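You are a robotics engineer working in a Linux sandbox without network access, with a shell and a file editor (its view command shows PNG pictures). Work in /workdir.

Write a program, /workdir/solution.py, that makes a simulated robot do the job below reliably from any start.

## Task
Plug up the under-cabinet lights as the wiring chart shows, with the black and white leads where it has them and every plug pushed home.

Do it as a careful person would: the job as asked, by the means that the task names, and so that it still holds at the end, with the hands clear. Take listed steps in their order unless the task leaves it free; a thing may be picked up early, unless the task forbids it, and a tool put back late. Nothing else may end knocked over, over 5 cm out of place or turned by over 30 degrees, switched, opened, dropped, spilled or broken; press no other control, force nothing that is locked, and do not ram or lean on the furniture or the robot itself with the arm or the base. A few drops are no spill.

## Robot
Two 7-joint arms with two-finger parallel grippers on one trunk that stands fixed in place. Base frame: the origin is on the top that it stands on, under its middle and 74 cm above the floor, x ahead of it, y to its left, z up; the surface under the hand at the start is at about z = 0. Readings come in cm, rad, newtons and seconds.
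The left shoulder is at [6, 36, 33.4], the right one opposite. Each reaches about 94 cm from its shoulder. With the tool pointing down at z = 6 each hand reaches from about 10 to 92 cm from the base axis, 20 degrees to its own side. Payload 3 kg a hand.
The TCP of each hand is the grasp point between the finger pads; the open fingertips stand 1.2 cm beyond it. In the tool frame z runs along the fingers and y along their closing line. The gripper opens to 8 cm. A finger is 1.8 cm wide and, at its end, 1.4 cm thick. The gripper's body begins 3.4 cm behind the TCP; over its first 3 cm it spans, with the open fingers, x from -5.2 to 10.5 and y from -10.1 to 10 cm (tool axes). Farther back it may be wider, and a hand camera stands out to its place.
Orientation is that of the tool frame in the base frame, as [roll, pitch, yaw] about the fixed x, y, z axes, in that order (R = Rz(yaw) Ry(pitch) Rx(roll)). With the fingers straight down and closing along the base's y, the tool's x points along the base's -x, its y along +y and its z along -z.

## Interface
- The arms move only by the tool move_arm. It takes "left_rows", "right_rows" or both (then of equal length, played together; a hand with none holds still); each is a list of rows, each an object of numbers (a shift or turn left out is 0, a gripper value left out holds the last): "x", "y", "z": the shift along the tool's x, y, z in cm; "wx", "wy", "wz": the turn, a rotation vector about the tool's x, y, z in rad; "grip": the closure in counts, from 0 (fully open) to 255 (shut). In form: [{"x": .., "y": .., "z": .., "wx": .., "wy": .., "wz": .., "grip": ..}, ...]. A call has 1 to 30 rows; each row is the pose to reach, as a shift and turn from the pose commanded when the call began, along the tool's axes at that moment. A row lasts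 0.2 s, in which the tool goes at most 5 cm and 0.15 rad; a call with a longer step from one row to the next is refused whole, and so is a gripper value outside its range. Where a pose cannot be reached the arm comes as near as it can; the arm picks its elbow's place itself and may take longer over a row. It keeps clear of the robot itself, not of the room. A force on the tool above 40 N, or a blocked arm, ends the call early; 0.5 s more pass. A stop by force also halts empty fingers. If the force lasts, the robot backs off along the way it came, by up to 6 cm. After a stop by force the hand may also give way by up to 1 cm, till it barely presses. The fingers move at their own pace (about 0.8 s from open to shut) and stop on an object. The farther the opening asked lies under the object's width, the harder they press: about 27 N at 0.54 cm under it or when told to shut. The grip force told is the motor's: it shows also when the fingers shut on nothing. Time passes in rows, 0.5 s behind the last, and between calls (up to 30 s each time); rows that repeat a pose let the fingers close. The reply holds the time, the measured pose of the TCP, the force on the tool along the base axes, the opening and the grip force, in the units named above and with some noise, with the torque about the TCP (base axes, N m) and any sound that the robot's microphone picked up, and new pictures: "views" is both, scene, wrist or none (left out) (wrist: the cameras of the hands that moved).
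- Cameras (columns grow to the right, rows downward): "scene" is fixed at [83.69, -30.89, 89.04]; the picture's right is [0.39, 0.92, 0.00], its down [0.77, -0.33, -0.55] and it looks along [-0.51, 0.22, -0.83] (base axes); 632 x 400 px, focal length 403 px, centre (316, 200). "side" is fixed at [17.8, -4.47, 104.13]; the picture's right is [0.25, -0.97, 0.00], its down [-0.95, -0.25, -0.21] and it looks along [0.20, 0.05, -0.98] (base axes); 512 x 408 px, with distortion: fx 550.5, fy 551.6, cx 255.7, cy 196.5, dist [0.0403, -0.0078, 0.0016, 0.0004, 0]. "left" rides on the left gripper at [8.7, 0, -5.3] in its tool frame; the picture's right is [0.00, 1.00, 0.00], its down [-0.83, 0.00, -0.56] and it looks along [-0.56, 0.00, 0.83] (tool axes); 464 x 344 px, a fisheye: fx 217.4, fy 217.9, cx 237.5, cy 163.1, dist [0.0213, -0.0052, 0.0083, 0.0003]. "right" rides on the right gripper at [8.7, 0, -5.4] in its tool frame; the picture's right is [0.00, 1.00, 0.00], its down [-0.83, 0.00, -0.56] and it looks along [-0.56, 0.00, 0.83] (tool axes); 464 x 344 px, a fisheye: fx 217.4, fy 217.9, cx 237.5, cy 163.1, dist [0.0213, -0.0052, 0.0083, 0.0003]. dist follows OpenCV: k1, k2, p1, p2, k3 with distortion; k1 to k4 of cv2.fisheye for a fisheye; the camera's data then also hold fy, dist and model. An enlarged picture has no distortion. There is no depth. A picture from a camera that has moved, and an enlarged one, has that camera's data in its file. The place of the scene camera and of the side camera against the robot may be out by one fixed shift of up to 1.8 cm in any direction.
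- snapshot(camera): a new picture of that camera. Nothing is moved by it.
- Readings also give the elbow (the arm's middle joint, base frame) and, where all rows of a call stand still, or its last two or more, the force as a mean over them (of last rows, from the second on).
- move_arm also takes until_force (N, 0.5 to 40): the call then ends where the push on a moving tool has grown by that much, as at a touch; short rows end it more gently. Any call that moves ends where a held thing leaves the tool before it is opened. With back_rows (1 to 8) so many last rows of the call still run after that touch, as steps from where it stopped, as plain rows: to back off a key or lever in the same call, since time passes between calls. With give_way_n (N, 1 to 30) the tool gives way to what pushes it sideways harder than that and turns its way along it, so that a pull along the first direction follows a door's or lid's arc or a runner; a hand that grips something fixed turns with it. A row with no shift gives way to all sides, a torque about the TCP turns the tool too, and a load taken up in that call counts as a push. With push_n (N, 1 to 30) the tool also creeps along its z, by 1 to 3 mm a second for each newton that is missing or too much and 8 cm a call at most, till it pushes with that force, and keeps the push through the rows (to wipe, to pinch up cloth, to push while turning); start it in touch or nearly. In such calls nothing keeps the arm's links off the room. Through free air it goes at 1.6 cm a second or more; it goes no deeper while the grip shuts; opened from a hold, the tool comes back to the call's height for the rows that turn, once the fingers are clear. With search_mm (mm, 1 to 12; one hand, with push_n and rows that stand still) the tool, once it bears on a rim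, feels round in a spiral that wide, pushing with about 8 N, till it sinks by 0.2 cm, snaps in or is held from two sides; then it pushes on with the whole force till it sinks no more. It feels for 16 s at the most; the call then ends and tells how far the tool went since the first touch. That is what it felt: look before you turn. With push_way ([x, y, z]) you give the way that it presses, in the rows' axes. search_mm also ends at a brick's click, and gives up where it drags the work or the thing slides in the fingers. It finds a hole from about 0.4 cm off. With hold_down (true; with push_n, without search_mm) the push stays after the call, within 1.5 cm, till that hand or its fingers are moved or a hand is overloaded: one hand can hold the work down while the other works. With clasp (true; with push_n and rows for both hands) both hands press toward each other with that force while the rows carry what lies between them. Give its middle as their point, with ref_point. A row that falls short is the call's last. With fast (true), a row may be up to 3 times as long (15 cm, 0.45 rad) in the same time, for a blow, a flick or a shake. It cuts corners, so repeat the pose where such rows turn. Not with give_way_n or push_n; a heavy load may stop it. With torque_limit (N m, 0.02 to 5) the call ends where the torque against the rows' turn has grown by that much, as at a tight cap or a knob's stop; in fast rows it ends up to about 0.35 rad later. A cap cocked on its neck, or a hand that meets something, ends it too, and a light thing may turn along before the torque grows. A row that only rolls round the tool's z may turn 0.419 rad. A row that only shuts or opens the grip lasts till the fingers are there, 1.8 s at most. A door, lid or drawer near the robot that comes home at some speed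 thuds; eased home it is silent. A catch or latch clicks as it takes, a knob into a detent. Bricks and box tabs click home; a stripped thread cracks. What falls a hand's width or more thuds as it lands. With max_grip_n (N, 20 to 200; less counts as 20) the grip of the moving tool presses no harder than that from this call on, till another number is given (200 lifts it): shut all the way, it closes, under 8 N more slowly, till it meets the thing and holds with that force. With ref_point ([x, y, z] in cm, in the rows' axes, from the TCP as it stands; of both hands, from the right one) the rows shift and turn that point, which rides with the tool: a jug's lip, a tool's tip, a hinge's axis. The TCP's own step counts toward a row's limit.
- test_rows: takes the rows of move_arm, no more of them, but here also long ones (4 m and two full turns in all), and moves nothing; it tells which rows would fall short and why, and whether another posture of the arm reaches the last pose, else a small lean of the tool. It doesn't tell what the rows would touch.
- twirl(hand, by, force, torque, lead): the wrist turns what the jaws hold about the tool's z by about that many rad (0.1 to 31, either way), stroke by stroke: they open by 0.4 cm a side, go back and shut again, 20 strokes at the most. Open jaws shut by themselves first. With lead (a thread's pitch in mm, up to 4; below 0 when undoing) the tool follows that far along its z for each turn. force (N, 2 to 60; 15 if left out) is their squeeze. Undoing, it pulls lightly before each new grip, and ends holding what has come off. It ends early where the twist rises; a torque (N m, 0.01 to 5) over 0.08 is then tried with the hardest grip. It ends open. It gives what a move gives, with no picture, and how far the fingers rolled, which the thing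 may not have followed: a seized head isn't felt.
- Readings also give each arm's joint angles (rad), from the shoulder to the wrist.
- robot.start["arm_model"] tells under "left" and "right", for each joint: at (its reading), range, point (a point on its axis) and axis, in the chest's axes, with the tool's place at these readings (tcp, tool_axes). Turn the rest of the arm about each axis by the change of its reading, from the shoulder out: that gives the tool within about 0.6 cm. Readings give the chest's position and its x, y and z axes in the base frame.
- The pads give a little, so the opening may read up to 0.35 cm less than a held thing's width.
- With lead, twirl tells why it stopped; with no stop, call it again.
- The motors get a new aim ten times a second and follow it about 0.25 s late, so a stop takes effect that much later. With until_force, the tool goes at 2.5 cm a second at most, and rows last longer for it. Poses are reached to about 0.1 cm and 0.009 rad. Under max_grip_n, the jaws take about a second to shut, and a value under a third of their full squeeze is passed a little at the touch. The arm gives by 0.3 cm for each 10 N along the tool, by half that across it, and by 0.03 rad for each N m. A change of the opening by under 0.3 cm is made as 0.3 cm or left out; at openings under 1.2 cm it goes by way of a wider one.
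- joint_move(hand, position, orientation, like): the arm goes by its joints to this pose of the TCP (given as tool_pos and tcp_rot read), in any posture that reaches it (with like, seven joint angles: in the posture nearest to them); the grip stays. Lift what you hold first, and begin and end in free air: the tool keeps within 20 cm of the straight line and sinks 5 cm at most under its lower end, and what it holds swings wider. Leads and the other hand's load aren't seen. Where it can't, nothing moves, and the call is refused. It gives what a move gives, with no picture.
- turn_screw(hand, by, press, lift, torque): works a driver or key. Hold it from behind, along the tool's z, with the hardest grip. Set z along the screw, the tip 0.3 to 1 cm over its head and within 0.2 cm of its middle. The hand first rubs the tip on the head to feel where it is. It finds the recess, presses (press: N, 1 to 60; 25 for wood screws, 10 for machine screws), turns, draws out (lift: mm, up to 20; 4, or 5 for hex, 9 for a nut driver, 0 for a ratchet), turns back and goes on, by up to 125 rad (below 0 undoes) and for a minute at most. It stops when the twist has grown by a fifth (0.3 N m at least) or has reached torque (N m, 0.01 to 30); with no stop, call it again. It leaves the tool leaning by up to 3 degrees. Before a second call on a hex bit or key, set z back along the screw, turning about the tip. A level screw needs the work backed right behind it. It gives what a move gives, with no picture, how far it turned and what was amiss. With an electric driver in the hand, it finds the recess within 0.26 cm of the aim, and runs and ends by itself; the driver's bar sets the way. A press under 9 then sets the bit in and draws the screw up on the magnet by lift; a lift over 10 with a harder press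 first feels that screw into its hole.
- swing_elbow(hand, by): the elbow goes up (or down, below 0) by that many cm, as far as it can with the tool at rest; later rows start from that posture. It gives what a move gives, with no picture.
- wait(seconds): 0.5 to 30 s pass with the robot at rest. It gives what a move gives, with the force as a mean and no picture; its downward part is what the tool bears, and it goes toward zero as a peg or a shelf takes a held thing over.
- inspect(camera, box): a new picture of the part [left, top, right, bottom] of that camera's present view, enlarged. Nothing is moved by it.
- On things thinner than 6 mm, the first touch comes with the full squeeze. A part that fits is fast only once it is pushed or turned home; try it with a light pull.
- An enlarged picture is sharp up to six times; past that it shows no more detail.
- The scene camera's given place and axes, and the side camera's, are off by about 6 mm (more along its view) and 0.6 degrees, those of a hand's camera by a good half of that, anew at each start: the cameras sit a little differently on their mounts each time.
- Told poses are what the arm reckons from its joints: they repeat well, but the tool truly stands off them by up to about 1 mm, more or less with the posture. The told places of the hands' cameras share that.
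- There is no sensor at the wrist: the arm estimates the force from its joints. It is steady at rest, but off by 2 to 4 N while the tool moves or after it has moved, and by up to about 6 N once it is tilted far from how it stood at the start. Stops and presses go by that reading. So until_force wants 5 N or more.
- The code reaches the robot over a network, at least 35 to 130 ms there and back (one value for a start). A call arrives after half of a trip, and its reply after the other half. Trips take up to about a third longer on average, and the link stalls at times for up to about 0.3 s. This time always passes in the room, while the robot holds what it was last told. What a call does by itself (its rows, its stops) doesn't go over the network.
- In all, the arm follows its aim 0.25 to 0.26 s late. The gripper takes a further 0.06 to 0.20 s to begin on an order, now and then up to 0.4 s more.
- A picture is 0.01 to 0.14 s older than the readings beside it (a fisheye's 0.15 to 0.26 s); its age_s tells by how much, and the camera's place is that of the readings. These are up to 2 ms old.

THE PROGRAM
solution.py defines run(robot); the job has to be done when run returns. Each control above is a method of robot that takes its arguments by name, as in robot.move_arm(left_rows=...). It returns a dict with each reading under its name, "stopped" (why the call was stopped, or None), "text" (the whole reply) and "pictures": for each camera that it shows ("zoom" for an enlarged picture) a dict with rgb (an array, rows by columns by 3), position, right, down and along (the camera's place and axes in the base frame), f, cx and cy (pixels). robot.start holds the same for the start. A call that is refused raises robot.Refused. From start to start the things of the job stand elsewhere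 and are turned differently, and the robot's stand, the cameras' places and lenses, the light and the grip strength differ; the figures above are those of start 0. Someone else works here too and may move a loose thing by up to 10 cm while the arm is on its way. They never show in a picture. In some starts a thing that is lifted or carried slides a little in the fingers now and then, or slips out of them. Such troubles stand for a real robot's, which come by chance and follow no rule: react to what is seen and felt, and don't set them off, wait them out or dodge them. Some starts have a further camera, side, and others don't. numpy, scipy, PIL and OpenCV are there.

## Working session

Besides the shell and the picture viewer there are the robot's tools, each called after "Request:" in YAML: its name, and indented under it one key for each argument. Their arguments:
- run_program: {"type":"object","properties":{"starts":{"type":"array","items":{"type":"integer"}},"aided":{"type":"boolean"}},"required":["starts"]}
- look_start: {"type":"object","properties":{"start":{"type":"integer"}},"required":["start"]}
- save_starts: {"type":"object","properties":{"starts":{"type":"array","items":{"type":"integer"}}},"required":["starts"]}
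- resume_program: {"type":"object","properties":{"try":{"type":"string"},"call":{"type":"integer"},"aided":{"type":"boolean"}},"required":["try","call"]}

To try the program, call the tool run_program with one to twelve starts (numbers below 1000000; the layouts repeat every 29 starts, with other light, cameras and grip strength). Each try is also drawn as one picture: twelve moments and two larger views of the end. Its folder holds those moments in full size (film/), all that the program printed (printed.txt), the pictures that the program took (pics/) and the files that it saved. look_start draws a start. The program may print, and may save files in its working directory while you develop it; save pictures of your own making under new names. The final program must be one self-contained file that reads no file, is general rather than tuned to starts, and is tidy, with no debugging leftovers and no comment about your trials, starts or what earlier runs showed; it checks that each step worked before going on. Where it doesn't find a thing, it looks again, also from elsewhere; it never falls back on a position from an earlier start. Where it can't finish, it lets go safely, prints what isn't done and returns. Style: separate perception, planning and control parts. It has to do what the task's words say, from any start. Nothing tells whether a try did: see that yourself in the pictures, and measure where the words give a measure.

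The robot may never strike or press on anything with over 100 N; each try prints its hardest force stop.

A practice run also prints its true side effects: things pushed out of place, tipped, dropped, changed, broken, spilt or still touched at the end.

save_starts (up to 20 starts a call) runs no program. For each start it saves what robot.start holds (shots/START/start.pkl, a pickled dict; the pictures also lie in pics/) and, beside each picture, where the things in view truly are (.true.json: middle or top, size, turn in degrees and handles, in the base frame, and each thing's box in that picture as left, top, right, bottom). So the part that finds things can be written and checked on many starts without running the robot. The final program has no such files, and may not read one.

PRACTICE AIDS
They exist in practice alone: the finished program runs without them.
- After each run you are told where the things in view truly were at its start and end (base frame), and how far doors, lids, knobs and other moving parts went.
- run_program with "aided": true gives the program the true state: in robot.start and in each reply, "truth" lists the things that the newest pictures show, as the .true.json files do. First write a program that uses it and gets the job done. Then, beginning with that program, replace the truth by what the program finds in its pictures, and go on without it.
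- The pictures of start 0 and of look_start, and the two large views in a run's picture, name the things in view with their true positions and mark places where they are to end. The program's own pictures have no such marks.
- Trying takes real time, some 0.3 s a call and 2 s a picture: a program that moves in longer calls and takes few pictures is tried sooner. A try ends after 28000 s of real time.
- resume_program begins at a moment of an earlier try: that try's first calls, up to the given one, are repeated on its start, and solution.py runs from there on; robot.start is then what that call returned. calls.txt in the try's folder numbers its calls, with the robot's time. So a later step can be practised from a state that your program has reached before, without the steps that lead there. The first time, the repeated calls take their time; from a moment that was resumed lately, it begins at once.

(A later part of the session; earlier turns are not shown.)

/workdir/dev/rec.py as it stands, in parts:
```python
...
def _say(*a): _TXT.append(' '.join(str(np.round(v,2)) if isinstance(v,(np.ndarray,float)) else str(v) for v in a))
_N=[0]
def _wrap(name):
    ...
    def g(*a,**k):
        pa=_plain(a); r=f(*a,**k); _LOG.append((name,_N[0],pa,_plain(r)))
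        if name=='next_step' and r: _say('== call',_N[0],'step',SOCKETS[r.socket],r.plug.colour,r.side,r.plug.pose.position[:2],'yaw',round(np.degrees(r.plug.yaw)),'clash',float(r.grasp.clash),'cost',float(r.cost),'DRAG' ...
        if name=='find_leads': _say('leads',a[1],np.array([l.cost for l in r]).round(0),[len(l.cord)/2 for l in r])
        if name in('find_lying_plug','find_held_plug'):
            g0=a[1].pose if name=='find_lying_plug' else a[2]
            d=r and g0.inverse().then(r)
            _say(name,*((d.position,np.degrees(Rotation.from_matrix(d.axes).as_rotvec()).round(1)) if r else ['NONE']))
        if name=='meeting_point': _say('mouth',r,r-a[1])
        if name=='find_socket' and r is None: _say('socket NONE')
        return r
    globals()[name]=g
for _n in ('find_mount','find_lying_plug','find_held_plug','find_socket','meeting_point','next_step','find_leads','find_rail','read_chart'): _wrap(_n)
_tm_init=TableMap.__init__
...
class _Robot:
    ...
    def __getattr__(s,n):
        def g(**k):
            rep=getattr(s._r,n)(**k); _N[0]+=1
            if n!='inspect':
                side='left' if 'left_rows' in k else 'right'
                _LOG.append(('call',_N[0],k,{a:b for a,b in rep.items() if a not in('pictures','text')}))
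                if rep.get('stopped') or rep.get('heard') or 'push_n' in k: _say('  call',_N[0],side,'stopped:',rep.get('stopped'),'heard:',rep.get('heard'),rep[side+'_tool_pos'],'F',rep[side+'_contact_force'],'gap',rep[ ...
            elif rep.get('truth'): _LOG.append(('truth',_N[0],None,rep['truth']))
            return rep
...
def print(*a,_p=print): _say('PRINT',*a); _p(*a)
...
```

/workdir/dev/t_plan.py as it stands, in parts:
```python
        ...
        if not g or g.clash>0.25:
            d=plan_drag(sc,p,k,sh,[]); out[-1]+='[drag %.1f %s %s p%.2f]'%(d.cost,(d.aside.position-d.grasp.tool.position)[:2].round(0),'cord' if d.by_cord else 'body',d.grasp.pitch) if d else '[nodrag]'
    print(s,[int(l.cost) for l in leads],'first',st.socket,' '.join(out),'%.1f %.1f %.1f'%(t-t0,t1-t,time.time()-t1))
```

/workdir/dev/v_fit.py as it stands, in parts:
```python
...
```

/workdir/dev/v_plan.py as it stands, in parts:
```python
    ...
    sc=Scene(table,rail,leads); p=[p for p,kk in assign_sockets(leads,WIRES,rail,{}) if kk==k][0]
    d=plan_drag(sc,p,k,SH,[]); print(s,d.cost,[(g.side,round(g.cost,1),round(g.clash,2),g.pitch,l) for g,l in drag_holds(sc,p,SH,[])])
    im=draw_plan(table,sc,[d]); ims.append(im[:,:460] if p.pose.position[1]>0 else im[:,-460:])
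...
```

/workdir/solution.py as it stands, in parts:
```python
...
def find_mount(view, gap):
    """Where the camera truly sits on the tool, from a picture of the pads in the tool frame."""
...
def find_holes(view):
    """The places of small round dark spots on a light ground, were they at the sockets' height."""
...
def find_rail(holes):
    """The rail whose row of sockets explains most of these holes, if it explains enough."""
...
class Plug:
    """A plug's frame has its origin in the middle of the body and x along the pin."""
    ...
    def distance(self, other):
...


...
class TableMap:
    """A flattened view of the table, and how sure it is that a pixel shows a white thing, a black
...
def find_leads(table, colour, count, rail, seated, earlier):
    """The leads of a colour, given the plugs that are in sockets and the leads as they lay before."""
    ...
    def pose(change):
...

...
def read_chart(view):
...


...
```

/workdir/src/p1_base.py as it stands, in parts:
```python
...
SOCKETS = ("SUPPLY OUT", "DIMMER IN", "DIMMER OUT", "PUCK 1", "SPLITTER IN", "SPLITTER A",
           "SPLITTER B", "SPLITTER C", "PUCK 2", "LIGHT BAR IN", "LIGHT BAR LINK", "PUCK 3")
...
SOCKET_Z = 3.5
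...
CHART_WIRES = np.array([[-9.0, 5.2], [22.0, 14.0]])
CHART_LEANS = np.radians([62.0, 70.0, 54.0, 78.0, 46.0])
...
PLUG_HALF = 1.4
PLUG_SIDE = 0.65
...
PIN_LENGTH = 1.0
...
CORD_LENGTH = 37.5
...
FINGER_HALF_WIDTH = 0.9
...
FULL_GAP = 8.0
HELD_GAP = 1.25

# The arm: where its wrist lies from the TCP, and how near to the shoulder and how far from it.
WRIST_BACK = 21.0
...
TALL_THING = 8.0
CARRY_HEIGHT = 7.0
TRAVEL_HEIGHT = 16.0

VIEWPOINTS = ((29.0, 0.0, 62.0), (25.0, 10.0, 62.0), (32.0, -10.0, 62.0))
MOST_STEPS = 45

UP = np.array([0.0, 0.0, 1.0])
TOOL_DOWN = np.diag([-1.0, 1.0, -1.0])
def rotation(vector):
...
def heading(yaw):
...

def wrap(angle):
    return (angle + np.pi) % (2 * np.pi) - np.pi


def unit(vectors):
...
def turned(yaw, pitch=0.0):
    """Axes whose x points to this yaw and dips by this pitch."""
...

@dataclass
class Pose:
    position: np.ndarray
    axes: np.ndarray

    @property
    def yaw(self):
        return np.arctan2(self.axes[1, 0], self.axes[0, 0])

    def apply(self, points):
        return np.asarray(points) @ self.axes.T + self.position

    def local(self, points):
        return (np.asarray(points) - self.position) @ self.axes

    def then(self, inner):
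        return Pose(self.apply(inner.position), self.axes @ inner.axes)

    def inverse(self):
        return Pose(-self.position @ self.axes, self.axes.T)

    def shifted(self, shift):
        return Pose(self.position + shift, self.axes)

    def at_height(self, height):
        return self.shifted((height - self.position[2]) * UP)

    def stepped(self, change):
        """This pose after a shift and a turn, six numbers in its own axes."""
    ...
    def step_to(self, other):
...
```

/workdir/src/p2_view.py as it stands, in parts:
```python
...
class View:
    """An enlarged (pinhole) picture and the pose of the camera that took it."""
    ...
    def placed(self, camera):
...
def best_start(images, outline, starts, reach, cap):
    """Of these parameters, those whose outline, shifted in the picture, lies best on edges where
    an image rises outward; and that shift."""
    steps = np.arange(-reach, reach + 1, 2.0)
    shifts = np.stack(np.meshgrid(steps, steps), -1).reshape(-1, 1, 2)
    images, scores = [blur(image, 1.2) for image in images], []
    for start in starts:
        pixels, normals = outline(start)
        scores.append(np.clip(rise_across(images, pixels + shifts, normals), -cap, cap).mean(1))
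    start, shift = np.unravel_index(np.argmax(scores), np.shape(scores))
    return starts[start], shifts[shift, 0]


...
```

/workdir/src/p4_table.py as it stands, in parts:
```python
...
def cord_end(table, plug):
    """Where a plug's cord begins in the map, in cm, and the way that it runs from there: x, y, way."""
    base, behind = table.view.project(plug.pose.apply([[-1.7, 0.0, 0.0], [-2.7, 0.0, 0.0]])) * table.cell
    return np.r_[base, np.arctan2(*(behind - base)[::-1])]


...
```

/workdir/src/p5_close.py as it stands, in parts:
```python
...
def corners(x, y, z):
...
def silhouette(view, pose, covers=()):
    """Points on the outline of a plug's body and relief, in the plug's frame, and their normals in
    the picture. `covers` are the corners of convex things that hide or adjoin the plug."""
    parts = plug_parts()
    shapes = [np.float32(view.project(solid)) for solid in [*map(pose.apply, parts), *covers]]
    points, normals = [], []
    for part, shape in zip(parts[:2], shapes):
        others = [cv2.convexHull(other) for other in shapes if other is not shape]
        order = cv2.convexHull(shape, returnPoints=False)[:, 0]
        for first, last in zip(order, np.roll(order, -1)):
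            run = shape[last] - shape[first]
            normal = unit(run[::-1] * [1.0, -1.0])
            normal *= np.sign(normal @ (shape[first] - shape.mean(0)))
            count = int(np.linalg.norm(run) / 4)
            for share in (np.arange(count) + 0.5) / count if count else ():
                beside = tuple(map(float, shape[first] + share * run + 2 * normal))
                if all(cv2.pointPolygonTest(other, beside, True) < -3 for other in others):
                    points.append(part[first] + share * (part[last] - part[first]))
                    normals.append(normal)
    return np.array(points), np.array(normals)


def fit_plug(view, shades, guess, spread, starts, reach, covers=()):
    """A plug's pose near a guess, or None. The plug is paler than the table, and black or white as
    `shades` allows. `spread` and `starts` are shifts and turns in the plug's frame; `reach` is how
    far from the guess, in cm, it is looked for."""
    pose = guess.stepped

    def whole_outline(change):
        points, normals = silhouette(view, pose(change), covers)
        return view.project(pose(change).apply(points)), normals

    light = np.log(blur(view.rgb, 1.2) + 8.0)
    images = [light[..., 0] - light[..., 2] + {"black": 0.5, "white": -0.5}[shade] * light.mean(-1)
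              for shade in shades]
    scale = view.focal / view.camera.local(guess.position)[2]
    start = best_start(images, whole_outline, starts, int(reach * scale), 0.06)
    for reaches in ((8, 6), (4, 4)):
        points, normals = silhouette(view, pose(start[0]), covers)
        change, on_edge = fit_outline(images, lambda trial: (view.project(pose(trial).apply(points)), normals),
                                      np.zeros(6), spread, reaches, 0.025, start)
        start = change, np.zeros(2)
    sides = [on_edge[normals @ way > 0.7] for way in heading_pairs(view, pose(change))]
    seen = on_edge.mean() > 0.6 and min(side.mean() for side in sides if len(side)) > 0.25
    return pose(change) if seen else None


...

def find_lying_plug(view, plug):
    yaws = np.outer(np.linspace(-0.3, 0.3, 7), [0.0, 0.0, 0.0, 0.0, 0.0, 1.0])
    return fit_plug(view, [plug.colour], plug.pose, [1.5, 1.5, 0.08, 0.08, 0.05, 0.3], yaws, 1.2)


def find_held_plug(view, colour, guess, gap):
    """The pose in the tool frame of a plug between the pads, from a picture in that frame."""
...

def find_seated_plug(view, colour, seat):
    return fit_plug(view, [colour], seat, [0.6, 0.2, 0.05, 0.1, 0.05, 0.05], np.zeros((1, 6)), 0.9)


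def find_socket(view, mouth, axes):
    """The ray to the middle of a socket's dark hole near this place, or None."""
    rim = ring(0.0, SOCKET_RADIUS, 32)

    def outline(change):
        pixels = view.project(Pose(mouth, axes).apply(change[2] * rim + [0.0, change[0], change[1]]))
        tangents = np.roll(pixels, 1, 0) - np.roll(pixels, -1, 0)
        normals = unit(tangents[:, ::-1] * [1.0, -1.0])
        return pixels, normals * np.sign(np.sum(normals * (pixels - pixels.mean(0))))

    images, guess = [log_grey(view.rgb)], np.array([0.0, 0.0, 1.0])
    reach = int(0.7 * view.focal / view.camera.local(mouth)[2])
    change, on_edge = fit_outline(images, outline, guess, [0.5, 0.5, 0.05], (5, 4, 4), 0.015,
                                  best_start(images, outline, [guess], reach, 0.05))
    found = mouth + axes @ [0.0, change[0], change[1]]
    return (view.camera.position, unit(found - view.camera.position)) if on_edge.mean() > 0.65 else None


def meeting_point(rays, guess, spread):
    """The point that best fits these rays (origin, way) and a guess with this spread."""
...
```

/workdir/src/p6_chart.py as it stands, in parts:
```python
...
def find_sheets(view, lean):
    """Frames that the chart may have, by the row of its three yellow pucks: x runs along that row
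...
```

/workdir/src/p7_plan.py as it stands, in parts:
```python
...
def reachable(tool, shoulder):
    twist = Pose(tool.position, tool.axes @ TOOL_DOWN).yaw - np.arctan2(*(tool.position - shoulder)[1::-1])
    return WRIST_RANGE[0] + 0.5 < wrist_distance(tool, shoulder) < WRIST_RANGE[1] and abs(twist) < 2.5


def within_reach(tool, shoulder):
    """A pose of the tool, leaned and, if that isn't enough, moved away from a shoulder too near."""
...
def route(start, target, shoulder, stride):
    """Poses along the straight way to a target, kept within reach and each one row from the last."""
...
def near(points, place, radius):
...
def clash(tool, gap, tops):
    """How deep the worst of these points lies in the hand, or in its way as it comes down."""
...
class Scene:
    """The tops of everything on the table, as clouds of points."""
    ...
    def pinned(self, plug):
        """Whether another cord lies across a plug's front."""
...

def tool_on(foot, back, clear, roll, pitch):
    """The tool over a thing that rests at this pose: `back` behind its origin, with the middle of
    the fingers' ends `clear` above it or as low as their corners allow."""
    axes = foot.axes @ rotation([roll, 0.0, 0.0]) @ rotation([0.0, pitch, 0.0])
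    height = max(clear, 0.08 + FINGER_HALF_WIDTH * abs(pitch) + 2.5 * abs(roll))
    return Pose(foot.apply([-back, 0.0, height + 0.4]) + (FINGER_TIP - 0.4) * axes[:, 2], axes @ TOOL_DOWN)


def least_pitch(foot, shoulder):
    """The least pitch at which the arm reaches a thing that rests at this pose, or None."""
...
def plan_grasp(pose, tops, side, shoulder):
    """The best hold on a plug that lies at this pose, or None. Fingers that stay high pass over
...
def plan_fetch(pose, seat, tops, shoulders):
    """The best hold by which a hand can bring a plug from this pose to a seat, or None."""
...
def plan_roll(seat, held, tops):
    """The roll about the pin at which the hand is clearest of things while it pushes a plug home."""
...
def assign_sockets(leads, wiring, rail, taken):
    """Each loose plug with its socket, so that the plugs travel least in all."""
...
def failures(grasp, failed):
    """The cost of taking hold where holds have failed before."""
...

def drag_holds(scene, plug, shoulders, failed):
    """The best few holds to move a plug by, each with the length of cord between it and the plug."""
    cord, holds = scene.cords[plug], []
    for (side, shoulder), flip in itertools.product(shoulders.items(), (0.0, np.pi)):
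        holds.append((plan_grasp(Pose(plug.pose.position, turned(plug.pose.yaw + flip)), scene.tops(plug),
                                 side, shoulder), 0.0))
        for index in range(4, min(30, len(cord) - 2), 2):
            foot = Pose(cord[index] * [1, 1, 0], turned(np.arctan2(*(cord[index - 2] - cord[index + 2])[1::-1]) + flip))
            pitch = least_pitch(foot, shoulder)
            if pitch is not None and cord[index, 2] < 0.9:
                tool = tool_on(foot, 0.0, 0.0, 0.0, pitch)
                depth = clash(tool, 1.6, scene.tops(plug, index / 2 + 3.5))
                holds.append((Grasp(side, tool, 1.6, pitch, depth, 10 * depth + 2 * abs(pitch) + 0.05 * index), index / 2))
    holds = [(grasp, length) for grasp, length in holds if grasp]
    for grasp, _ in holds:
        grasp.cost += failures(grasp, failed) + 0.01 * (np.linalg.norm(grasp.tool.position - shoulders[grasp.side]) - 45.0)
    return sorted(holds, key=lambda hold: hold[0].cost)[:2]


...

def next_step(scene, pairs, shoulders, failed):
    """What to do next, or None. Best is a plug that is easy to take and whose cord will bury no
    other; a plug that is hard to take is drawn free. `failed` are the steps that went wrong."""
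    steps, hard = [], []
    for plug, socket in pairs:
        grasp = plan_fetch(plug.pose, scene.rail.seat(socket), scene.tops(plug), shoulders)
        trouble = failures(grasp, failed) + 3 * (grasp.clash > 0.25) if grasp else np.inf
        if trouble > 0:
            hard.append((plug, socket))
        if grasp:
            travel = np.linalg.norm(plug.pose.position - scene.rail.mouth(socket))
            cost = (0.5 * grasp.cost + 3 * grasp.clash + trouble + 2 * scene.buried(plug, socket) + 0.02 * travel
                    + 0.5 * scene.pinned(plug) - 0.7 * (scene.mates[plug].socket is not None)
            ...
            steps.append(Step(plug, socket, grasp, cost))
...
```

View /workdir/dev/t.png

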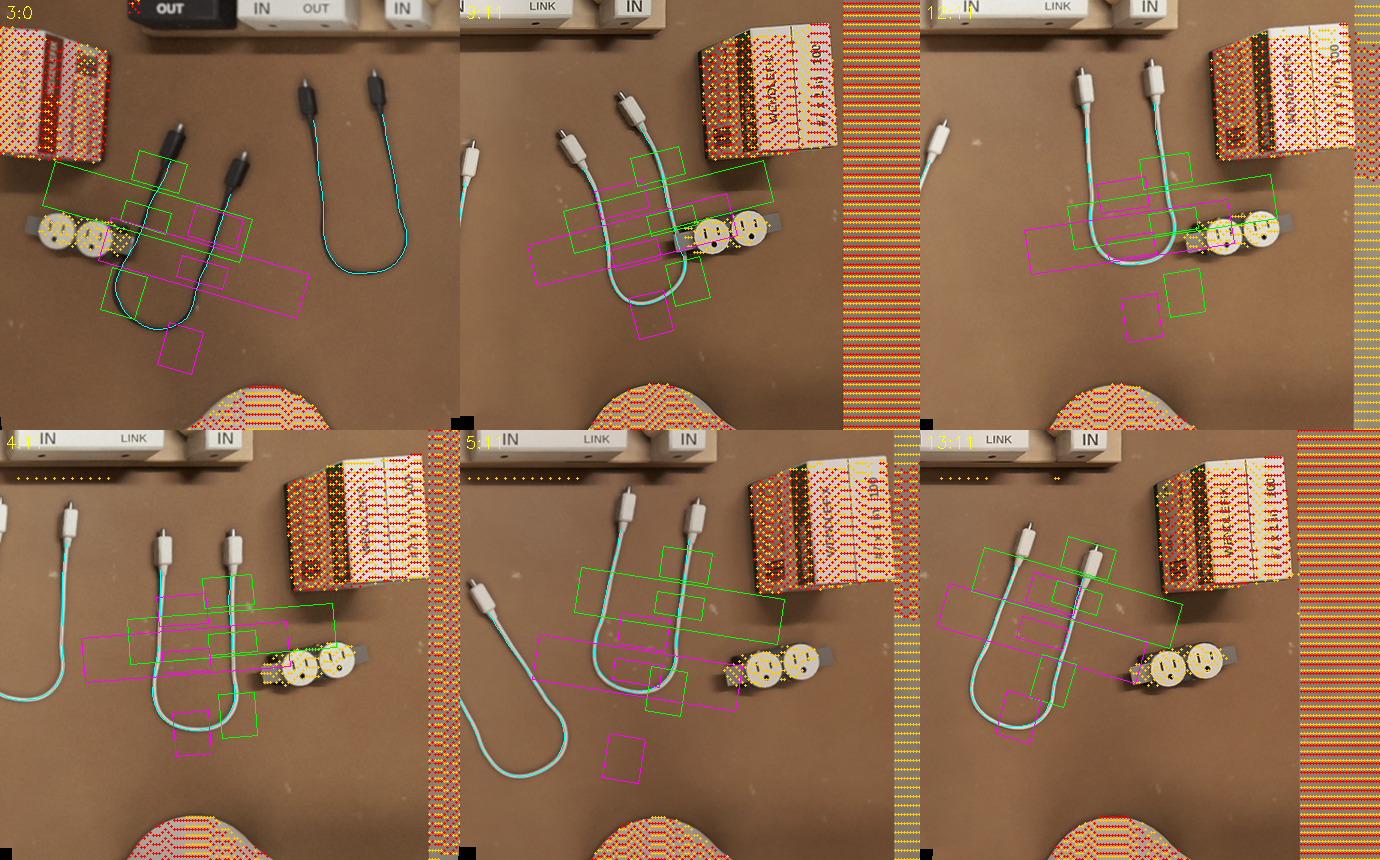

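```bash
cd /workdir && python3 - <<'E'
p='/workdir/src/p7_plan.py'; s=open(p).read()
a=s.index("@dataclass\nclass Grasp"); b=s.index("def tool_on")
s=s[:a]+'''@dataclass
class Grasp:
    """Which hand takes hold, where, and how far open it comes; how far the tool is pitched for it,
    how far the hand would reach into other things, and a cost that sums these up. A hold on a cord
    lies `along` it from the plug, and may be turned against it by `skew`."""
    side: str
    tool: Pose
    gap: float
    pitch: float
    clash: float
    cost: float
    along: float = 0.0
    skew: float = 0.0


@dataclass
class Step:
    """Take a plug and bring it to its socket; or take it, by its body or its cord, and draw the
    hand to `aside`, where the plug is easier to take."""
    plug: Plug
    socket: int
    grasp: Grasp
    cost: float
    aside: Pose = None


'''+s[b:]
a=s.index("def drag_holds"); b=s.index("def next_step")
s=s[:a]+'''def cord_grasps(scene, plug, side, shoulder):
    """Holds on the part of a plug's cord that lies on the table."""
    cord = scene.cords[plug]
    for index in np.nonzero(cord[4:min(30, len(cord) - 2):2, 2] < 0.9)[0] * 2 + 4:
        tops = near(scene.tops(plug, index / 2 + 3.5), cord[index], 14.0)
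        for flip, skew in itertools.product((0.0, np.pi), (0.0, 0.45, -0.45, 0.8, -0.8)):
            foot = Pose(cord[index] * [1, 1, 0], turned(bearing(cord[index - 2] - cord[index + 2]) + flip + skew))
            pitch, gap = least_pitch(foot, shoulder), 1.6 + 2 * FINGER_HALF_WIDTH * np.tan(abs(skew))
            if pitch is not None:
                tool = tool_on(foot, 0.0, 0.0, 0.0, pitch)
                depth = clash(tool, gap, tops)
                cost = 10 * depth + 2 * abs(pitch) + 2 * skew ** 2 + 0.04 * index
                yield Grasp(side, tool, gap, pitch, depth, cost, index / 2, skew)


def drag_grasps(scene, plug, shoulders, failed):
    """The best few holds to move a plug by."""
    grasps = []
    for side, shoulder in shoulders.items():
        ways = [plug.pose.stepped([0.0, 0.0, 0.0, 0.0, 0.0, flip]) for flip in (0.0, np.pi)]
        grasps += filter(None, (plan_grasp(pose, scene.tops(plug), side, shoulder) for pose in ways))
        grasps += cord_grasps(scene, plug, side, shoulder)
    for grasp in grasps:
        grasp.cost += failures(grasp, failed) + 0.01 * (np.linalg.norm(grasp.tool.position - shoulders[grasp.side]) - 45)
    return sorted(grasps, key=lambda grasp: grasp.cost)[:3]


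def dragged(pose, grasp, end):
    """Where a plug may come to lie when the hand that holds it goes to `end`: it follows rigidly
    or, on its cord, a little less far, or it trails behind."""
    start = Pose(grasp.tool.position, turned(-grasp.skew) @ grasp.tool.axes)
    rigid = end.then(start.inverse()).then(pose)
    if not grasp.along:
        return [rigid]
    place, tether = pose.position[:2], np.linalg.norm((pose.position - start.position)[:2])
    for hand in np.linspace(start.position[:2], end.position[:2], 10):
        way = unit(place - hand)
        place = hand + way * min(tether, np.linalg.norm(place - hand))
    return [rigid.shifted(unit(start.position - end.position)), Pose(np.r_[place, PLUG_SIDE], turned(bearing(way)))]


def plan_drag(scene, plug, socket, shoulders, failed):
    """The best way to draw a plug to where it can be fetched from, or None."""
    seat, mate, tops, best = scene.rail.seat(socket), scene.mates[plug], scene.tops(plug, CORD_LENGTH - 6.0), None
    for grasp in drag_grasps(scene, plug, shoulders, failed):
        tool, askew = grasp.tool, wrap(plug.pose.yaw + grasp.skew - seat.yaw)
        pull = bearing(tool.position - plug.pose.position) if grasp.along else seat.yaw
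        veers = np.linspace(-1.4, 1.4, 9) if grasp.along else np.linspace(-np.pi, np.pi, 10, endpoint=False)
        for reach, veer, turn in itertools.product((5.0, 8.0, 11.0, 14.0), veers, (0.0, -np.clip(askew, -1.2, 1.2))):
            aside = Pose(tool.position + reach * heading(pull + veer), turned(turn) @ tool.axes)
            cost = 0.5 + grasp.cost + 0.04 * reach + 0.1 * abs(veer) + 0.3 * abs(askew + turn)
            taut = np.linalg.norm(aside.position - mate.pose.position) > CORD_LENGTH - grasp.along - 6.0
            if (taut and mate.socket is not None) or (best and cost > best.cost):
                continue
            way = route(tool.shifted(DRAG_HEIGHT * UP), aside.shifted(DRAG_HEIGHT * UP), shoulders[grasp.side], 2.0)
            cost += max(20 * clash(pose, 0.6, scene.fixed) + clash(pose, 0.6, tops) for pose in way)
            cost += np.linalg.norm((way[-1].position - aside.position)[:2])
            for lying in dragged(plug.pose, grasp, aside):
                if best is None or cost < best.cost:
                    fetch = plan_fetch(lying, seat, tops, shoulders)
                    cost += 0.4 * min(fetch.cost if fetch else 10.0, 10.0)
            if best is None or cost < best.cost:
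                best = Step(plug, socket, grasp, cost, aside)
    return best


'''+s[b:]
s=s.replace("np.arctan2(*(tool.position - shoulder)[1::-1])","bearing(tool.position - shoulder)")
open(p,'w').write(s)
p='/workdir/src/p1_base.py'; s=open(p).read()
s=s.replace('''def wrap(angle)''','''def bearing(way):
    return np.arctan2(way[1], way[0])


def wrap(angle)''').replace("return np.arctan2(self.axes[1, 0], self.axes[0, 0])","return bearing(self.axes[:, 0])").replace("CARRY_HEIGHT = 7.0","DRAG_HEIGHT = 0.5\nCARRY_HEIGHT = 7.0")
open(p,'w').write(s)
p='/workdir/src/p4_table.py'; s=open(p).read()
s=s.replace("np.arctan2(*(behind - base)[::-1])","bearing(behind - base)")
open(p,'w').write(s)
E
sed -i "s/'cord' if d.by_cord else 'body'/'%.0f,%.1f'%(d.grasp.along,d.grasp.skew)/" dev/t_plan.py
sed -i "s/g.pitch,l) for g,l in drag_holds(sc,p,SH,\[\])/g.pitch,float(g.along),g.skew) for g in drag_grasps(sc,p,SH,[])/; s/round(g.cost,1),round(g.clash,2)/round(float(g.cost),1),round(float(g.clash),2)/" dev/v_plan.py
time python3 dev/v_plan.py 3:0 9:11 12:11 4:11 6:11 7:0
```

```text
3 1.5948295259114036 [('left', 0.7, 0.0, 0.0, 4.0, 0.45), ('left', 1.0, 0.0, 0.12, 5.0, 0.45), ('left', 1.4, 0.0, 0.0, 2.0, 0.8)]
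9 2.115573124906585 [('right', 0.8, 0.0, 0.0, 5.0, -0.45), ('right', 1.2, 0.0, 0.12, 7.0, -0.45), ('right', 1.4, 0.0, 0.22, 8.0, -0.45)]
12 2.128623870760968 [('right', 0.9, 0.0, 0.0, 7.0, -0.45), ('right', 1.3, 0.0, 0.12, 8.0, -0.45), ('right', 1.3, 0.0, 0.12, 9.0, -0.45)]
4 1.4009166673987947 [('right', 0.6, 0.0, 0.0, 2.0, -0.45), ('right', 0.6, 0.0, 0.0, 3.0, -0.45), ('right', 0.9, 0.0, 0.12, 4.0, -0.45)]
6 1.4541318435931416 [('right', 0.5, 0.0, 0.12, 4.0, 0.0), ('right', 0.5, 0.0, 0.0, 2.0, -0.45), ('right', 0.8, 0.0, 0.22, 5.0, 0.0)]
7 1.3931324590870822 [('left', 0.6, 0.0, 0.0, 7.0, 0.0), ('left', 0.6, 0.0, 0.0, 8.0, 0.0), ('left', 0.7, 0.0, 0.0, 3.0, 0.45)]
real	0m27.676s
user	0m27.354s
sys	0m0.685s
```

View /workdir/dev/t.png

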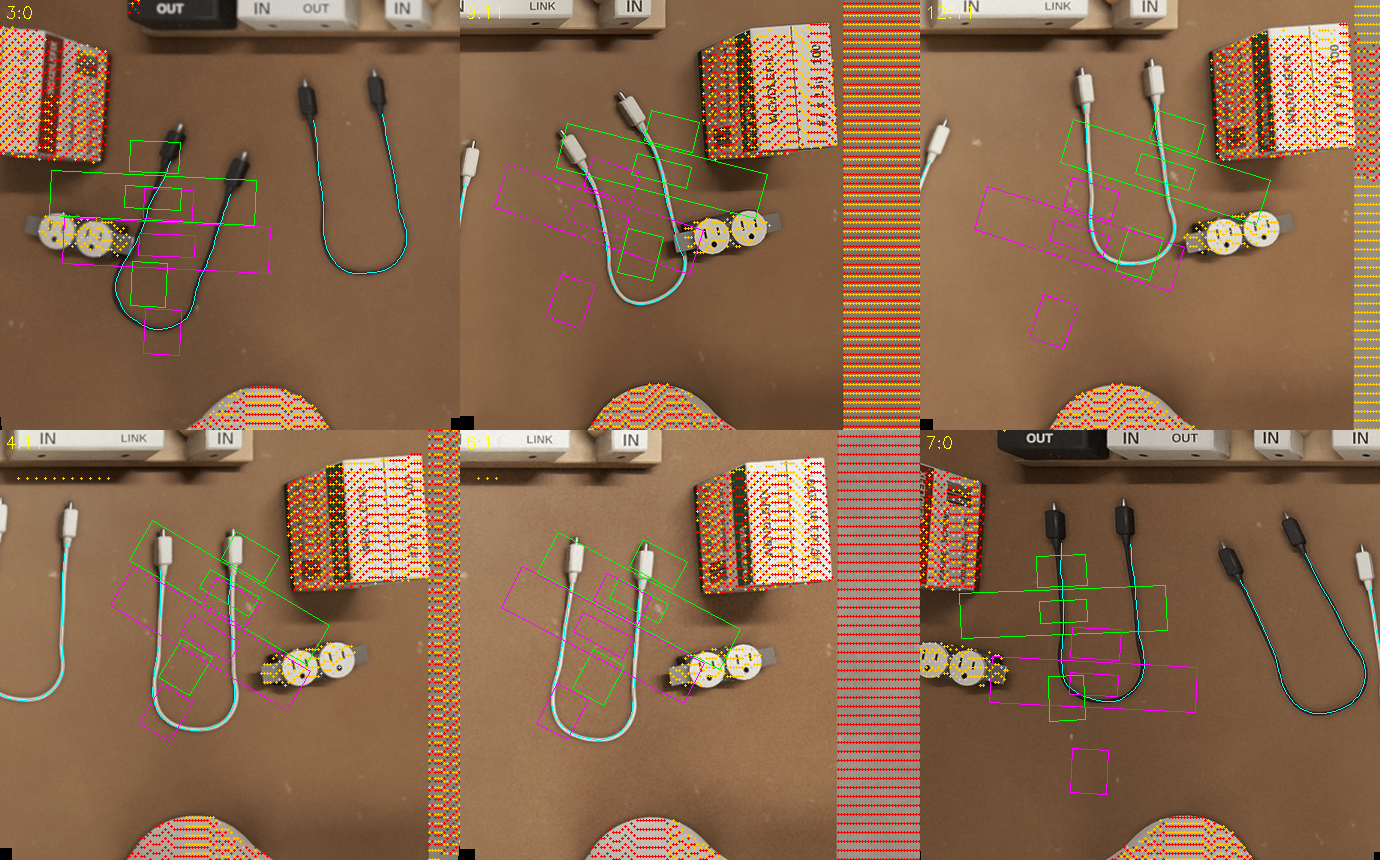

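```bash
cd /workdir && python3 - <<'E'
p='/workdir/src/p5_close.py'; s=open(p).read()
a=s.index("def find_seated_plug"); b=s.index("def find_socket(")
s=s[:a]+s[b:]
s=s.replace("    return np.array(points), np.array(normals)\n","    return np.reshape(points, (-1, 3)), np.reshape(normals, (-1, 2))\n")
s=s.replace('''        points, normals = silhouette(view, pose(start[0]), covers)
''','''        points, normals = silhouette(view, pose(start[0]), covers)
        if len(points) < 15:
            return None
''')
s=s.replace("min(side.mean() for side in sides if len(side)) > 0.25","all(side.mean() > 0.25 for side in sides if len(side))")
s=s.replace("def find_lying_plug","def find_resting_plug")
open(p,'w').write(s)
p='/workdir/src/p2_view.py'; s=open(p).read()
s=s.replace("-cap, cap).mean(1))","-cap, cap).sum(1) / max(len(pixels), 15))")
open(p,'w').write(s)
p='/workdir/src/p1_base.py'; s=open(p).read()
s=s.replace("TRAVEL_HEIGHT = 16.0","TRAVEL_HEIGHT = 11.0")
s=s.replace('''VIEWPOINTS = ((29.0, 0.0, 62.0), (25.0, 10.0, 62.0), (32.0, -10.0, 62.0))
''','''# Places for the hand's camera, each tried when the one before didn't show what was looked for.
FINGER_VIEWPOINTS = ((24.0, 22.0, 30.0), (20.0, 16.0, 34.0), (28.0, 30.0, 34.0))
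RAIL_VIEWPOINTS = ((22.0, 22.0, 30.0), (14.0, 22.0, 36.0), (30.0, 22.0, 34.0))
CHART_VIEWPOINTS = ((28.0, 0.0, 42.0), (30.0, 15.0, 48.0), (30.0, -15.0, 48.0), (18.0, 0.0, 52.0))
TABLE_VIEWPOINTS = ((29.0, 0.0, 62.0), (25.0, 10.0, 62.0), (32.0, -10.0, 62.0))
''')
open(p,'w').write(s)
E
cat > src/p8_hand.py <<'E'
# ======================================================================================
# Control: one hand
# ======================================================================================

class Mishap(Exception):
    """A step didn't go as planned."""


def closure(gap):
    return int(round(255 * (1 - gap / FULL_GAP)))


class Hand:
    def __init__(self, robot, side):
        self.robot, self.side, self.taken_at = robot, side, None
        self.note(robot.start)
        self.lens = robot.start["pictures"][side]
        axes = np.column_stack([self.lens[name] for name in ("right", "down", "along")])
        camera = Pose(np.array(self.lens["position"]), Rotation.from_matrix(axes).as_matrix())
        self.mount = self.pose.inverse().then(camera)
        self.shoulder = np.array(robot.start["arm_model"][side]["point"][0]) + robot.start["chest position"]

    def note(self, reply):
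        self.pose = Pose(np.array(reply[f"{self.side}_tool_pos"], float),
                         Rotation.from_euler("xyz", reply[f"{self.side}_tcp_rot"]).as_matrix())
        self.gap = reply[f"{self.side}_finger_gap"]
        return reply

    def play(self, rows, **options):
        try:
            return self.note(self.robot.move_arm(**{f"{self.side}_rows": rows}, **options))
        except self.robot.Refused as refusal:
            raise Mishap(f"a move was refused ({refusal})") from refusal

    def move(self, target, stride=4.0, gap=None, guard=None, settle=False):
        """Go straight to a pose. With a guard, stop at a push of so many newtons. Gives the reply."""
        for _ in range(4):
            poses = route(self.pose, target, self.shoulder, stride)
            rows = [dict(zip(("x", "y", "z", "wx", "wy", "wz"), self.pose.step_to(pose).tolist()))
                    for pose in (poses + 3 * settle * poses[-1:])[:30]]
            if gap is not None:
                rows[0]["grip"] = closure(gap)
            reply = self.play(rows, **({"until_force": guard} if guard else {}))
            if reply["stopped"] or len(poses) <= 30:
                break
        return reply

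    def reach(self, target, **options):
        """Like move, but the hand has to get there."""
        for _ in range(2):
            stopped = self.move(target, **options)["stopped"]
            miss = np.linalg.norm(self.pose.position - within_reach(target, self.shoulder).position)
            if miss < (0.25 if stopped else 0.6):
                return
            if stopped:
                raise Mishap(stopped)
        raise Mishap("the hand fell short")

    def rise_to(self, height, **options):
        if self.pose.position[2] < height - 0.3:
            self.move(self.pose.at_height(height), **options)

    def grip(self, gap):
        self.play([{"grip": closure(gap)}, {}])

    def take(self, thing, width):
        """Shut the fingers on a thing of this width."""
        self.grip(0.0)
        self.taken_at = self.pose
        self.check_hold(thing, width)

    def check_hold(self, thing, width):
        if abs(self.gap - width) > 0.2:
            raise Mishap(f"the fingers don't hold the {thing}: they are {self.gap:.2f} cm apart")

    def push(self, way):
        """Push the held plug along a direction, feeling for the hole. Gives the reply."""
        return self.play([{}, {}], push_n=28.0, search_mm=6.0, push_way=(way @ self.pose.axes).tolist())

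    def release(self):
        self.grip(max(self.gap, 2.2))
        self.taken_at = None
        self.rise_to(self.pose.position[2] + 3.0, stride=1.0)
        self.rise_to(TRAVEL_HEIGHT)

    def aim_camera(self, eye, tilt, gap=FULL_GAP):
        """Put the camera at a place, looking ahead by this angle from straight down."""
        slant = np.arccos(self.mount.axes[2, 2])
        axes = turned(0.0, slant - tilt) @ TOOL_DOWN
        self.reach(Pose(eye - axes @ self.mount.position, axes), gap=gap, settle=True)

    def look(self, points):
        """An enlarged picture that shows these points."""
        camera, lens = self.pose.then(self.mount), self.lens
        seen = camera.local(points)
        angle = np.arctan2(np.linalg.norm(seen[:, :2], axis=1), seen[:, 2])
        bent = angle * np.polyval([*lens["dist"][::-1], 1.0], angle ** 2)
        pixels = unit(seen[:, :2]) * bent[:, None] * [lens["f"], lens["fy"]] + [lens["cx"], lens["cy"]]
        size = np.array(lens["rgb"].shape[1::-1])
        low = np.clip(pixels.min(0), 0, size - 40)
        box = np.r_[low, np.clip(pixels.max(0), low + 40, size)].astype(int).tolist()
        zoom = self.robot.inspect(camera=self.side, box=box)["pictures"]["zoom"]
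        return View(zoom["rgb"], camera, zoom["f"], np.array([zoom["cx"], zoom["cy"]]) - 0.5)

    def look_round(self, point, radius):
        camera = self.pose.then(self.mount)
        way = unit(point - camera.position)
        across = unit(np.cross(way, camera.axes[:, 0]))
        spokes = np.array([across, np.cross(way, across)])
        return self.look(point + radius * np.vstack([spokes, -spokes]))


E
cat > src/p9_job.py <<'E'
# ======================================================================================
# Control: the job
# ======================================================================================

def snapped(reply):
    return "snap" in str(reply.get("heard"))


class Job:
    def __init__(self, robot):
        self.hands = {side: Hand(robot, side) for side in ("left", "right")}
        self.shoulders = {side: hand.shoulder for side, hand in self.hands.items()}
        self.hand, self.rail, self.wiring = None, None, []
        self.seated, self.leads, self.failed = {}, [], []

    def park(self, hand):
        hand.rise_to(TRAVEL_HEIGHT + 5.0)
        hand.reach(Pose(np.array([36.0, 52.0 * np.sign(hand.shoulder[1]), 38.0]), TOOL_DOWN))

    def use(self, side):
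        """Work with this hand from now on, the other one being out of the way."""
        if self.hand not in (None, self.hands[side]):
            self.park(self.hand)
        self.hand = self.hands[side]
        return self.hand

    # ----- Getting to know the place -----

    def prepare(self):
        for hand in self.hands.values():
            hand.rise_to(38.0)
        for hand in self.hands.values():
            self.park(hand)
        for side in self.hands:
            self.calibrate(self.use(side))
        self.rail = self.look_for_rail()
        self.wiring = self.look_for_chart(self.hand)

    def calibrate(self, hand):
        for eye in FINGER_VIEWPOINTS:
            hand.aim_camera(np.array(eye) * [1, np.sign(hand.shoulder[1]), 1], 0.1, gap=2.0)
            hand.grip(2.0)
            mount = find_mount(hand.look_round(hand.pose.apply([0.0, 0.0, 0.2]), 2.9).placed(hand.mount), hand.gap)
            if mount:
                hand.mount = mount
                return
        raise Mishap(f"the {hand.side} camera doesn't show the fingers")

    def look_for_rail(self):
        for eye in RAIL_VIEWPOINTS:
            holes = []
            for side, hand in self.hands.items():
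                mirror = np.array([1, np.sign(hand.shoulder[1]), 1])
                self.use(side).aim_camera(eye * mirror, 0.73)
                holes += [find_holes(hand.look_round([eye[0] + 26.0, y, SOCKET_Z] * mirror, 15.0)) for y in (13.0, 37.0)]
            rail = find_rail(np.vstack(holes))
            if rail:
                return rail
        raise Mishap("the rail with the sockets wasn't found")

    def look_for_chart(self, hand):
        outline = corners(CHART_WIRES[:, 0] + [-2.0, 2.0], (-3.0, CHART_WIRES[1, 1] + 1.0), [0.0])
        for eye in map(np.array, CHART_VIEWPOINTS):
            ahead = np.array([66.0, 1.5 * eye[1], 16.0])
            hand.aim_camera(eye, np.arctan2(ahead[0] - eye[0], eye[2] - ahead[2]) + 0.12)
            wide = hand.look_round(ahead, 28.0)
            for sheet in itertools.islice(find_sheets(wide, CHART_LEANS[0]), 3):
                wiring = read_chart(hand.look(sheet.apply(outline)))
                if wiring:
                    return wiring
        raise Mishap("the wiring chart couldn't be read")

    def survey(self, eye):
        """Look at the whole table from one place, and find the leads."""
        self.hand.aim_camera(np.array(eye), np.arctan2(35.5 - eye[0], eye[2]))
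        views = [self.hand.look([[11.0, y, 0.0], [53.0, y, 0.0], [32.0, y - 21.0, 0.0], [32.0, y + 21.0, 0.0]])
                 for y in (-40.0, 0.0, 40.0)]
        table = TableMap(views, np.array([8.0, -64.0]), np.array([54.0, 64.0]), 0.1)
        self.leads = [lead for colour in sorted({wire.colour for wire in self.wiring})
                      for lead in find_leads(table, [wire for wire in self.wiring if wire.colour == colour],
                                             self.rail, self.seated, self.leads)]
        return Scene(table, self.rail, self.leads)

    # ----- Handling plugs -----

    def locate(self, hand, plug, tool):
        """Look at a plug from close above, with the hand turned like this pose. Gives its pose or None."""
        yaw = Pose(tool.position, tool.axes @ TOOL_DOWN).yaw
        hand.reach(Pose(plug.pose.position, turned(yaw) @ TOOL_DOWN).at_height(TRAVEL_HEIGHT), gap=2.3, settle=True)
        return find_resting_plug(hand.look_round(plug.pose.position, 3.8), plug)

    def grasp_plug(self, hand, grasp, expected, found):
        """Take a plug that was expected at one pose and found at another. Gives its pose in the tool frame."""
        level = Pose(found.position, turned(found.yaw)).at_height(max(found.position[2], expected.position[2]))
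        tool = level.then(expected.inverse()).then(grasp.tool)
        hand.reach(tool.at_height(TRAVEL_HEIGHT - 2.0), gap=grasp.gap, settle=True)
        hand.reach(tool, stride=0.5, guard=6.0, settle=True)
        hand.take("plug", HELD_GAP)
        held = hand.pose.inverse().then(found)
        return Pose(held.position * [1, 0, 1], TOOL_DOWN @ turned(0.0, np.arcsin(held.axes[2, 0])))

    def grasp_cord(self, hand, grasp, shift):
        tool = grasp.tool.shifted(shift * [1, 1, 0])
        hand.reach(tool.at_height(TRAVEL_HEIGHT), gap=grasp.gap, settle=True)
        hand.move(tool.shifted(-0.15 * UP), stride=0.5, guard=5.0)
        if hand.pose.position[2] > tool.position[2] + 0.5:
            raise Mishap("the hand met something above the cord")
        hand.take("cord", HELD_CORD_GAP)

    def drag(self, hand, step):
        """Draw a plug aside. One that was missed from close by before is drawn by its cord unseen."""
        expected, found = step.plug.pose, self.locate(hand, step.plug, step.grasp.tool)
        if found is None and not (step.grasp.along and any(old.plug.distance(expected) < 1.5 for old in self.failed)):
            raise Mishap("the plug isn't where it lay")
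        if step.grasp.along:
            self.grasp_cord(hand, step.grasp, (found or expected).position - expected.position)
        else:
            self.grasp_plug(hand, step.grasp, expected, found)
        hand.reach(hand.pose.shifted(DRAG_HEIGHT * UP))
        hand.reach(step.aside.at_height(hand.pose.position[2]), stride=0.5, guard=7.0)
        hand.move(hand.pose.shifted(-0.8 * DRAG_HEIGHT * UP), guard=6.0)
        hand.release()

    def fetch(self, hand, step, scene):
        """Pick a plug up, from under a cord if need be, and push it home."""
        found = self.locate(hand, step.plug, step.grasp.tool)
        if found is None:
            raise Mishap("the plug isn't where it lay")
        held = self.grasp_plug(hand, step.grasp, step.plug.pose, found)
        if scene.pinned(step.plug):
            hand.reach(hand.pose.shifted(0.3 * UP - 3.0 * heading(found.yaw)), stride=0.5, guard=8.0)
        hand.reach(hand.pose.at_height(CARRY_HEIGHT), stride=0.5, guard=8.0)
        seat = self.insert(hand, step.plug.colour, step.socket, held, scene.fixed)
        step.plug.pose, step.plug.socket, step.plug.doubt = seat, step.socket, 0.0
        self.seated[step.socket] = step.plug

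    def insert(self, hand, colour, socket, held, tops):
        """Bring the held plug to a socket, watching both on the way, and push it home. Gives its seat."""
        axes, mouth = self.rail.pose.axes, self.rail.mouth(socket)
        roll, rays = plan_roll(self.rail.seat(socket), held, tops), []

        def tool(out, above=0.0):
            """The tool's pose with the pin's tip so far out of the socket and above it."""
            middle = mouth + axes @ [-out - PIN_LENGTH - PLUG_HALF, 0.0, above]
            return Pose(middle, axes @ rotation([roll, 0.0, 0.0])).then(held.inverse())

        for out, above in ((8.0, 2.8), (1.8, 0.0)):
            hand.reach(tool(out, above), stride=0.5, guard=8.0, settle=True)
            hand.check_hold("plug", HELD_GAP)
            view = hand.look_round(hand.pose.apply(held.position), 2.8)
            held = find_held_plug(view.placed(hand.mount), colour, held, hand.gap) or held
            rays += filter(None, [find_socket(view, mouth, axes)])
            mouth = meeting_point(rays, self.rail.mouth(socket), [0.35, 0.5, 0.15])
        hand.reach(tool(0.6), stride=0.5, guard=6.0, settle=True)
        if not (snapped(hand.move(tool(-0.5), stride=0.15, guard=6.0)) or snapped(hand.push(axes[:, 0]))):
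            raise Mishap("the plug didn't snap home")
        hand.release()
        return Pose(mouth - PLUG_HALF * axes[:, 0], axes)

    def let_go(self, hand):
        """Put whatever the hand holds back where it was taken, and come clear."""
        if hand.taken_at and hand.gap > HELD_CORD_GAP - 0.2:
            if hand.pose.position[2] > hand.taken_at.position[2] + 2 * DRAG_HEIGHT:
                room = min(-6.0 - self.rail.pose.local(hand.pose.position)[0], 0.0)
                hand.move(hand.pose.shifted(room * self.rail.pose.axes[:, 0]), stride=0.5)
                hand.move(hand.taken_at.at_height(CARRY_HEIGHT), stride=0.5, guard=8.0)
            hand.move(hand.pose.at_height(hand.taken_at.position[2] + 0.1), stride=0.5, guard=6.0)
        hand.release()

    # ----- Checking -----

    def check_socket(self, socket):
        """Look at a socket and note whether a plug is home in it. One that stands out is pushed in."""
        colour = next(wire.colour for wire in self.wiring if socket in wire.sockets)
        plug = self.seated.pop(socket, None) or Plug(colour, self.rail.seat(socket), socket)
        side = min(self.hands, key=lambda side: np.linalg.norm(self.shoulders[side] - plug.pose.position))
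        hand, axes = self.use(side), plug.pose.axes
        for yaw in (0.0, 0.4, -0.4):
            found = self.locate(hand, plug, Pose(plug.pose.position, axes @ turned(yaw) @ TOOL_DOWN))
            if found is None:
                continue
            if plug.pose.local(found.position)[0] > -0.35:
                self.seated[socket] = plug
                return
            foot = plug.pose.shifted(-PLUG_SIDE * UP)
            self.grasp_plug(hand, Grasp(side, tool_on(foot, 0.4, 0.47, 0.0, 0.0), 2.3), plug.pose, found)
            hand.push(axes[:, 0])
            hand.release()

    def check_sockets(self, sockets):
        for socket in sorted(sockets):
            try:
                self.check_socket(socket)
            except Mishap as mishap:
                print(f"{SOCKETS[socket]} couldn't be checked: {mishap}")
                self.hand.release()

    # ----- The whole -----

    def attempt(self, step, scene):
        hand = self.use(step.grasp.side)
        try:
            if step.aside:
                self.drag(hand, step)
            else:
                self.fetch(hand, step, scene)
        except Mishap as mishap:
            print(f"The plug for {SOCKETS[step.socket]} needs another try: {mishap}")
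            self.failed.append(step)
            at_socket = hand.taken_at and self.rail.pose.local(hand.pose.position)[0] > -3.5
            self.let_go(hand)
            self.check_sockets([step.socket] if at_socket else [])

    def work(self):
        """Do one step after each look at the table. When none is left, check every socket."""
        idle = 0
        for _ in range(MOST_STEPS):
            step = None
            if len(self.seated) < len(SOCKETS):
                scene = self.survey(TABLE_VIEWPOINTS[idle % len(TABLE_VIEWPOINTS)])
                pairs = assign_sockets(scene.leads, self.wiring, self.rail, self.seated)
                step = next_step(scene, pairs, self.shoulders, self.failed)
            if step:
                self.attempt(step, scene)
                continue
            self.check_sockets(range(len(SOCKETS)))
            idle += 1
            if len(self.seated) == len(SOCKETS) or idle > 2 * len(TABLE_VIEWPOINTS):
                return

    def finish(self):
        for hand in self.hands.values():
            try:
                if hand.taken_at:
                    self.let_go(hand)
                self.park(hand)
            except Mishap as mishap:
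                print(f"The {hand.side} hand didn't get to its rest: {mishap}")
        missing = [name for socket, name in enumerate(SOCKETS) if socket not in self.seated]
        print("Not plugged: " + ", ".join(missing) if missing else "Every plug is home.")


def run(robot):
    job = Job(robot)
    try:
        job.prepare()
        job.work()
    except (Mishap, robot.Refused) as trouble:
        print(f"Stopped: {trouble}")
    finally:
        job.finish()
E
python3 - <<'E'
p='/workdir/src/p7_plan.py'; s=open(p).read()
s=s.replace('''    pitch: float
    clash: float
    cost: float
    along''','''    pitch: float = 0.0
    clash: float = 0.0
    cost: float = 0.0
    along''')
open(p,'w').write(s)
p='/workdir/src/p1_base.py'; s=open(p).read()
s=s.replace("HELD_GAP = 1.25\n","HELD_GAP = 1.25\nHELD_CORD_GAP = 0.32\n")
open(p,'w').write(s)
p='/workdir/dev/rec.py'; s=open(p).read()
s=s.replace("find_lying_plug","find_resting_plug")
s=s.replace("""r.side,r.plug.pose.position[:2],'yaw',round(np.degrees(r.plug.yaw)),'clash',float(r.grasp.clash),'cost',float(r.cost),'DRAG' if r.aside else '')""","""r.grasp.side,r.plug.pose.position[:2],'yaw',round(np.degrees(r.plug.pose.yaw)),'clash',float(r.grasp.clash),'pitch',r.grasp.pitch,'cost',float(r.cost),*(('DRAG',r.grasp.along,r.grasp.skew,(r.aside.position-r.grasp.tool.position)[:2]) if r.aside else ()))
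        if name=='next_step' and not r: _say('== call',_N[0],'NO STEP')
        if name=='read_chart': _say('chart',r and ' '.join('%s%d-%d'%(x.colour[0],*x.sockets) for x in r))
        if name=='plan_roll' and r: _say('roll',r)""")
s=s.replace("_say('leads',a[1],","_say('leads',a[1][0].colour,").replace("'find_rail','read_chart')","'find_rail','read_chart','plan_roll')")
s=s.replace("_say(name,*(","_say(_N[0],name[5:],*(")
s=s.replace("'stopped:',rep.get('stopped'),","'stopped:',str(rep.get('stopped')).split(': ',1)[-1][:70],")
open(p,'w').write(s)
E
sed -i 's/find_lying_plug/find_resting_plug/g' dev/v_fit.py; dev/build.sh; python3 -c "
exec(open('solution.py').read())"
```

```text
(no output)
```

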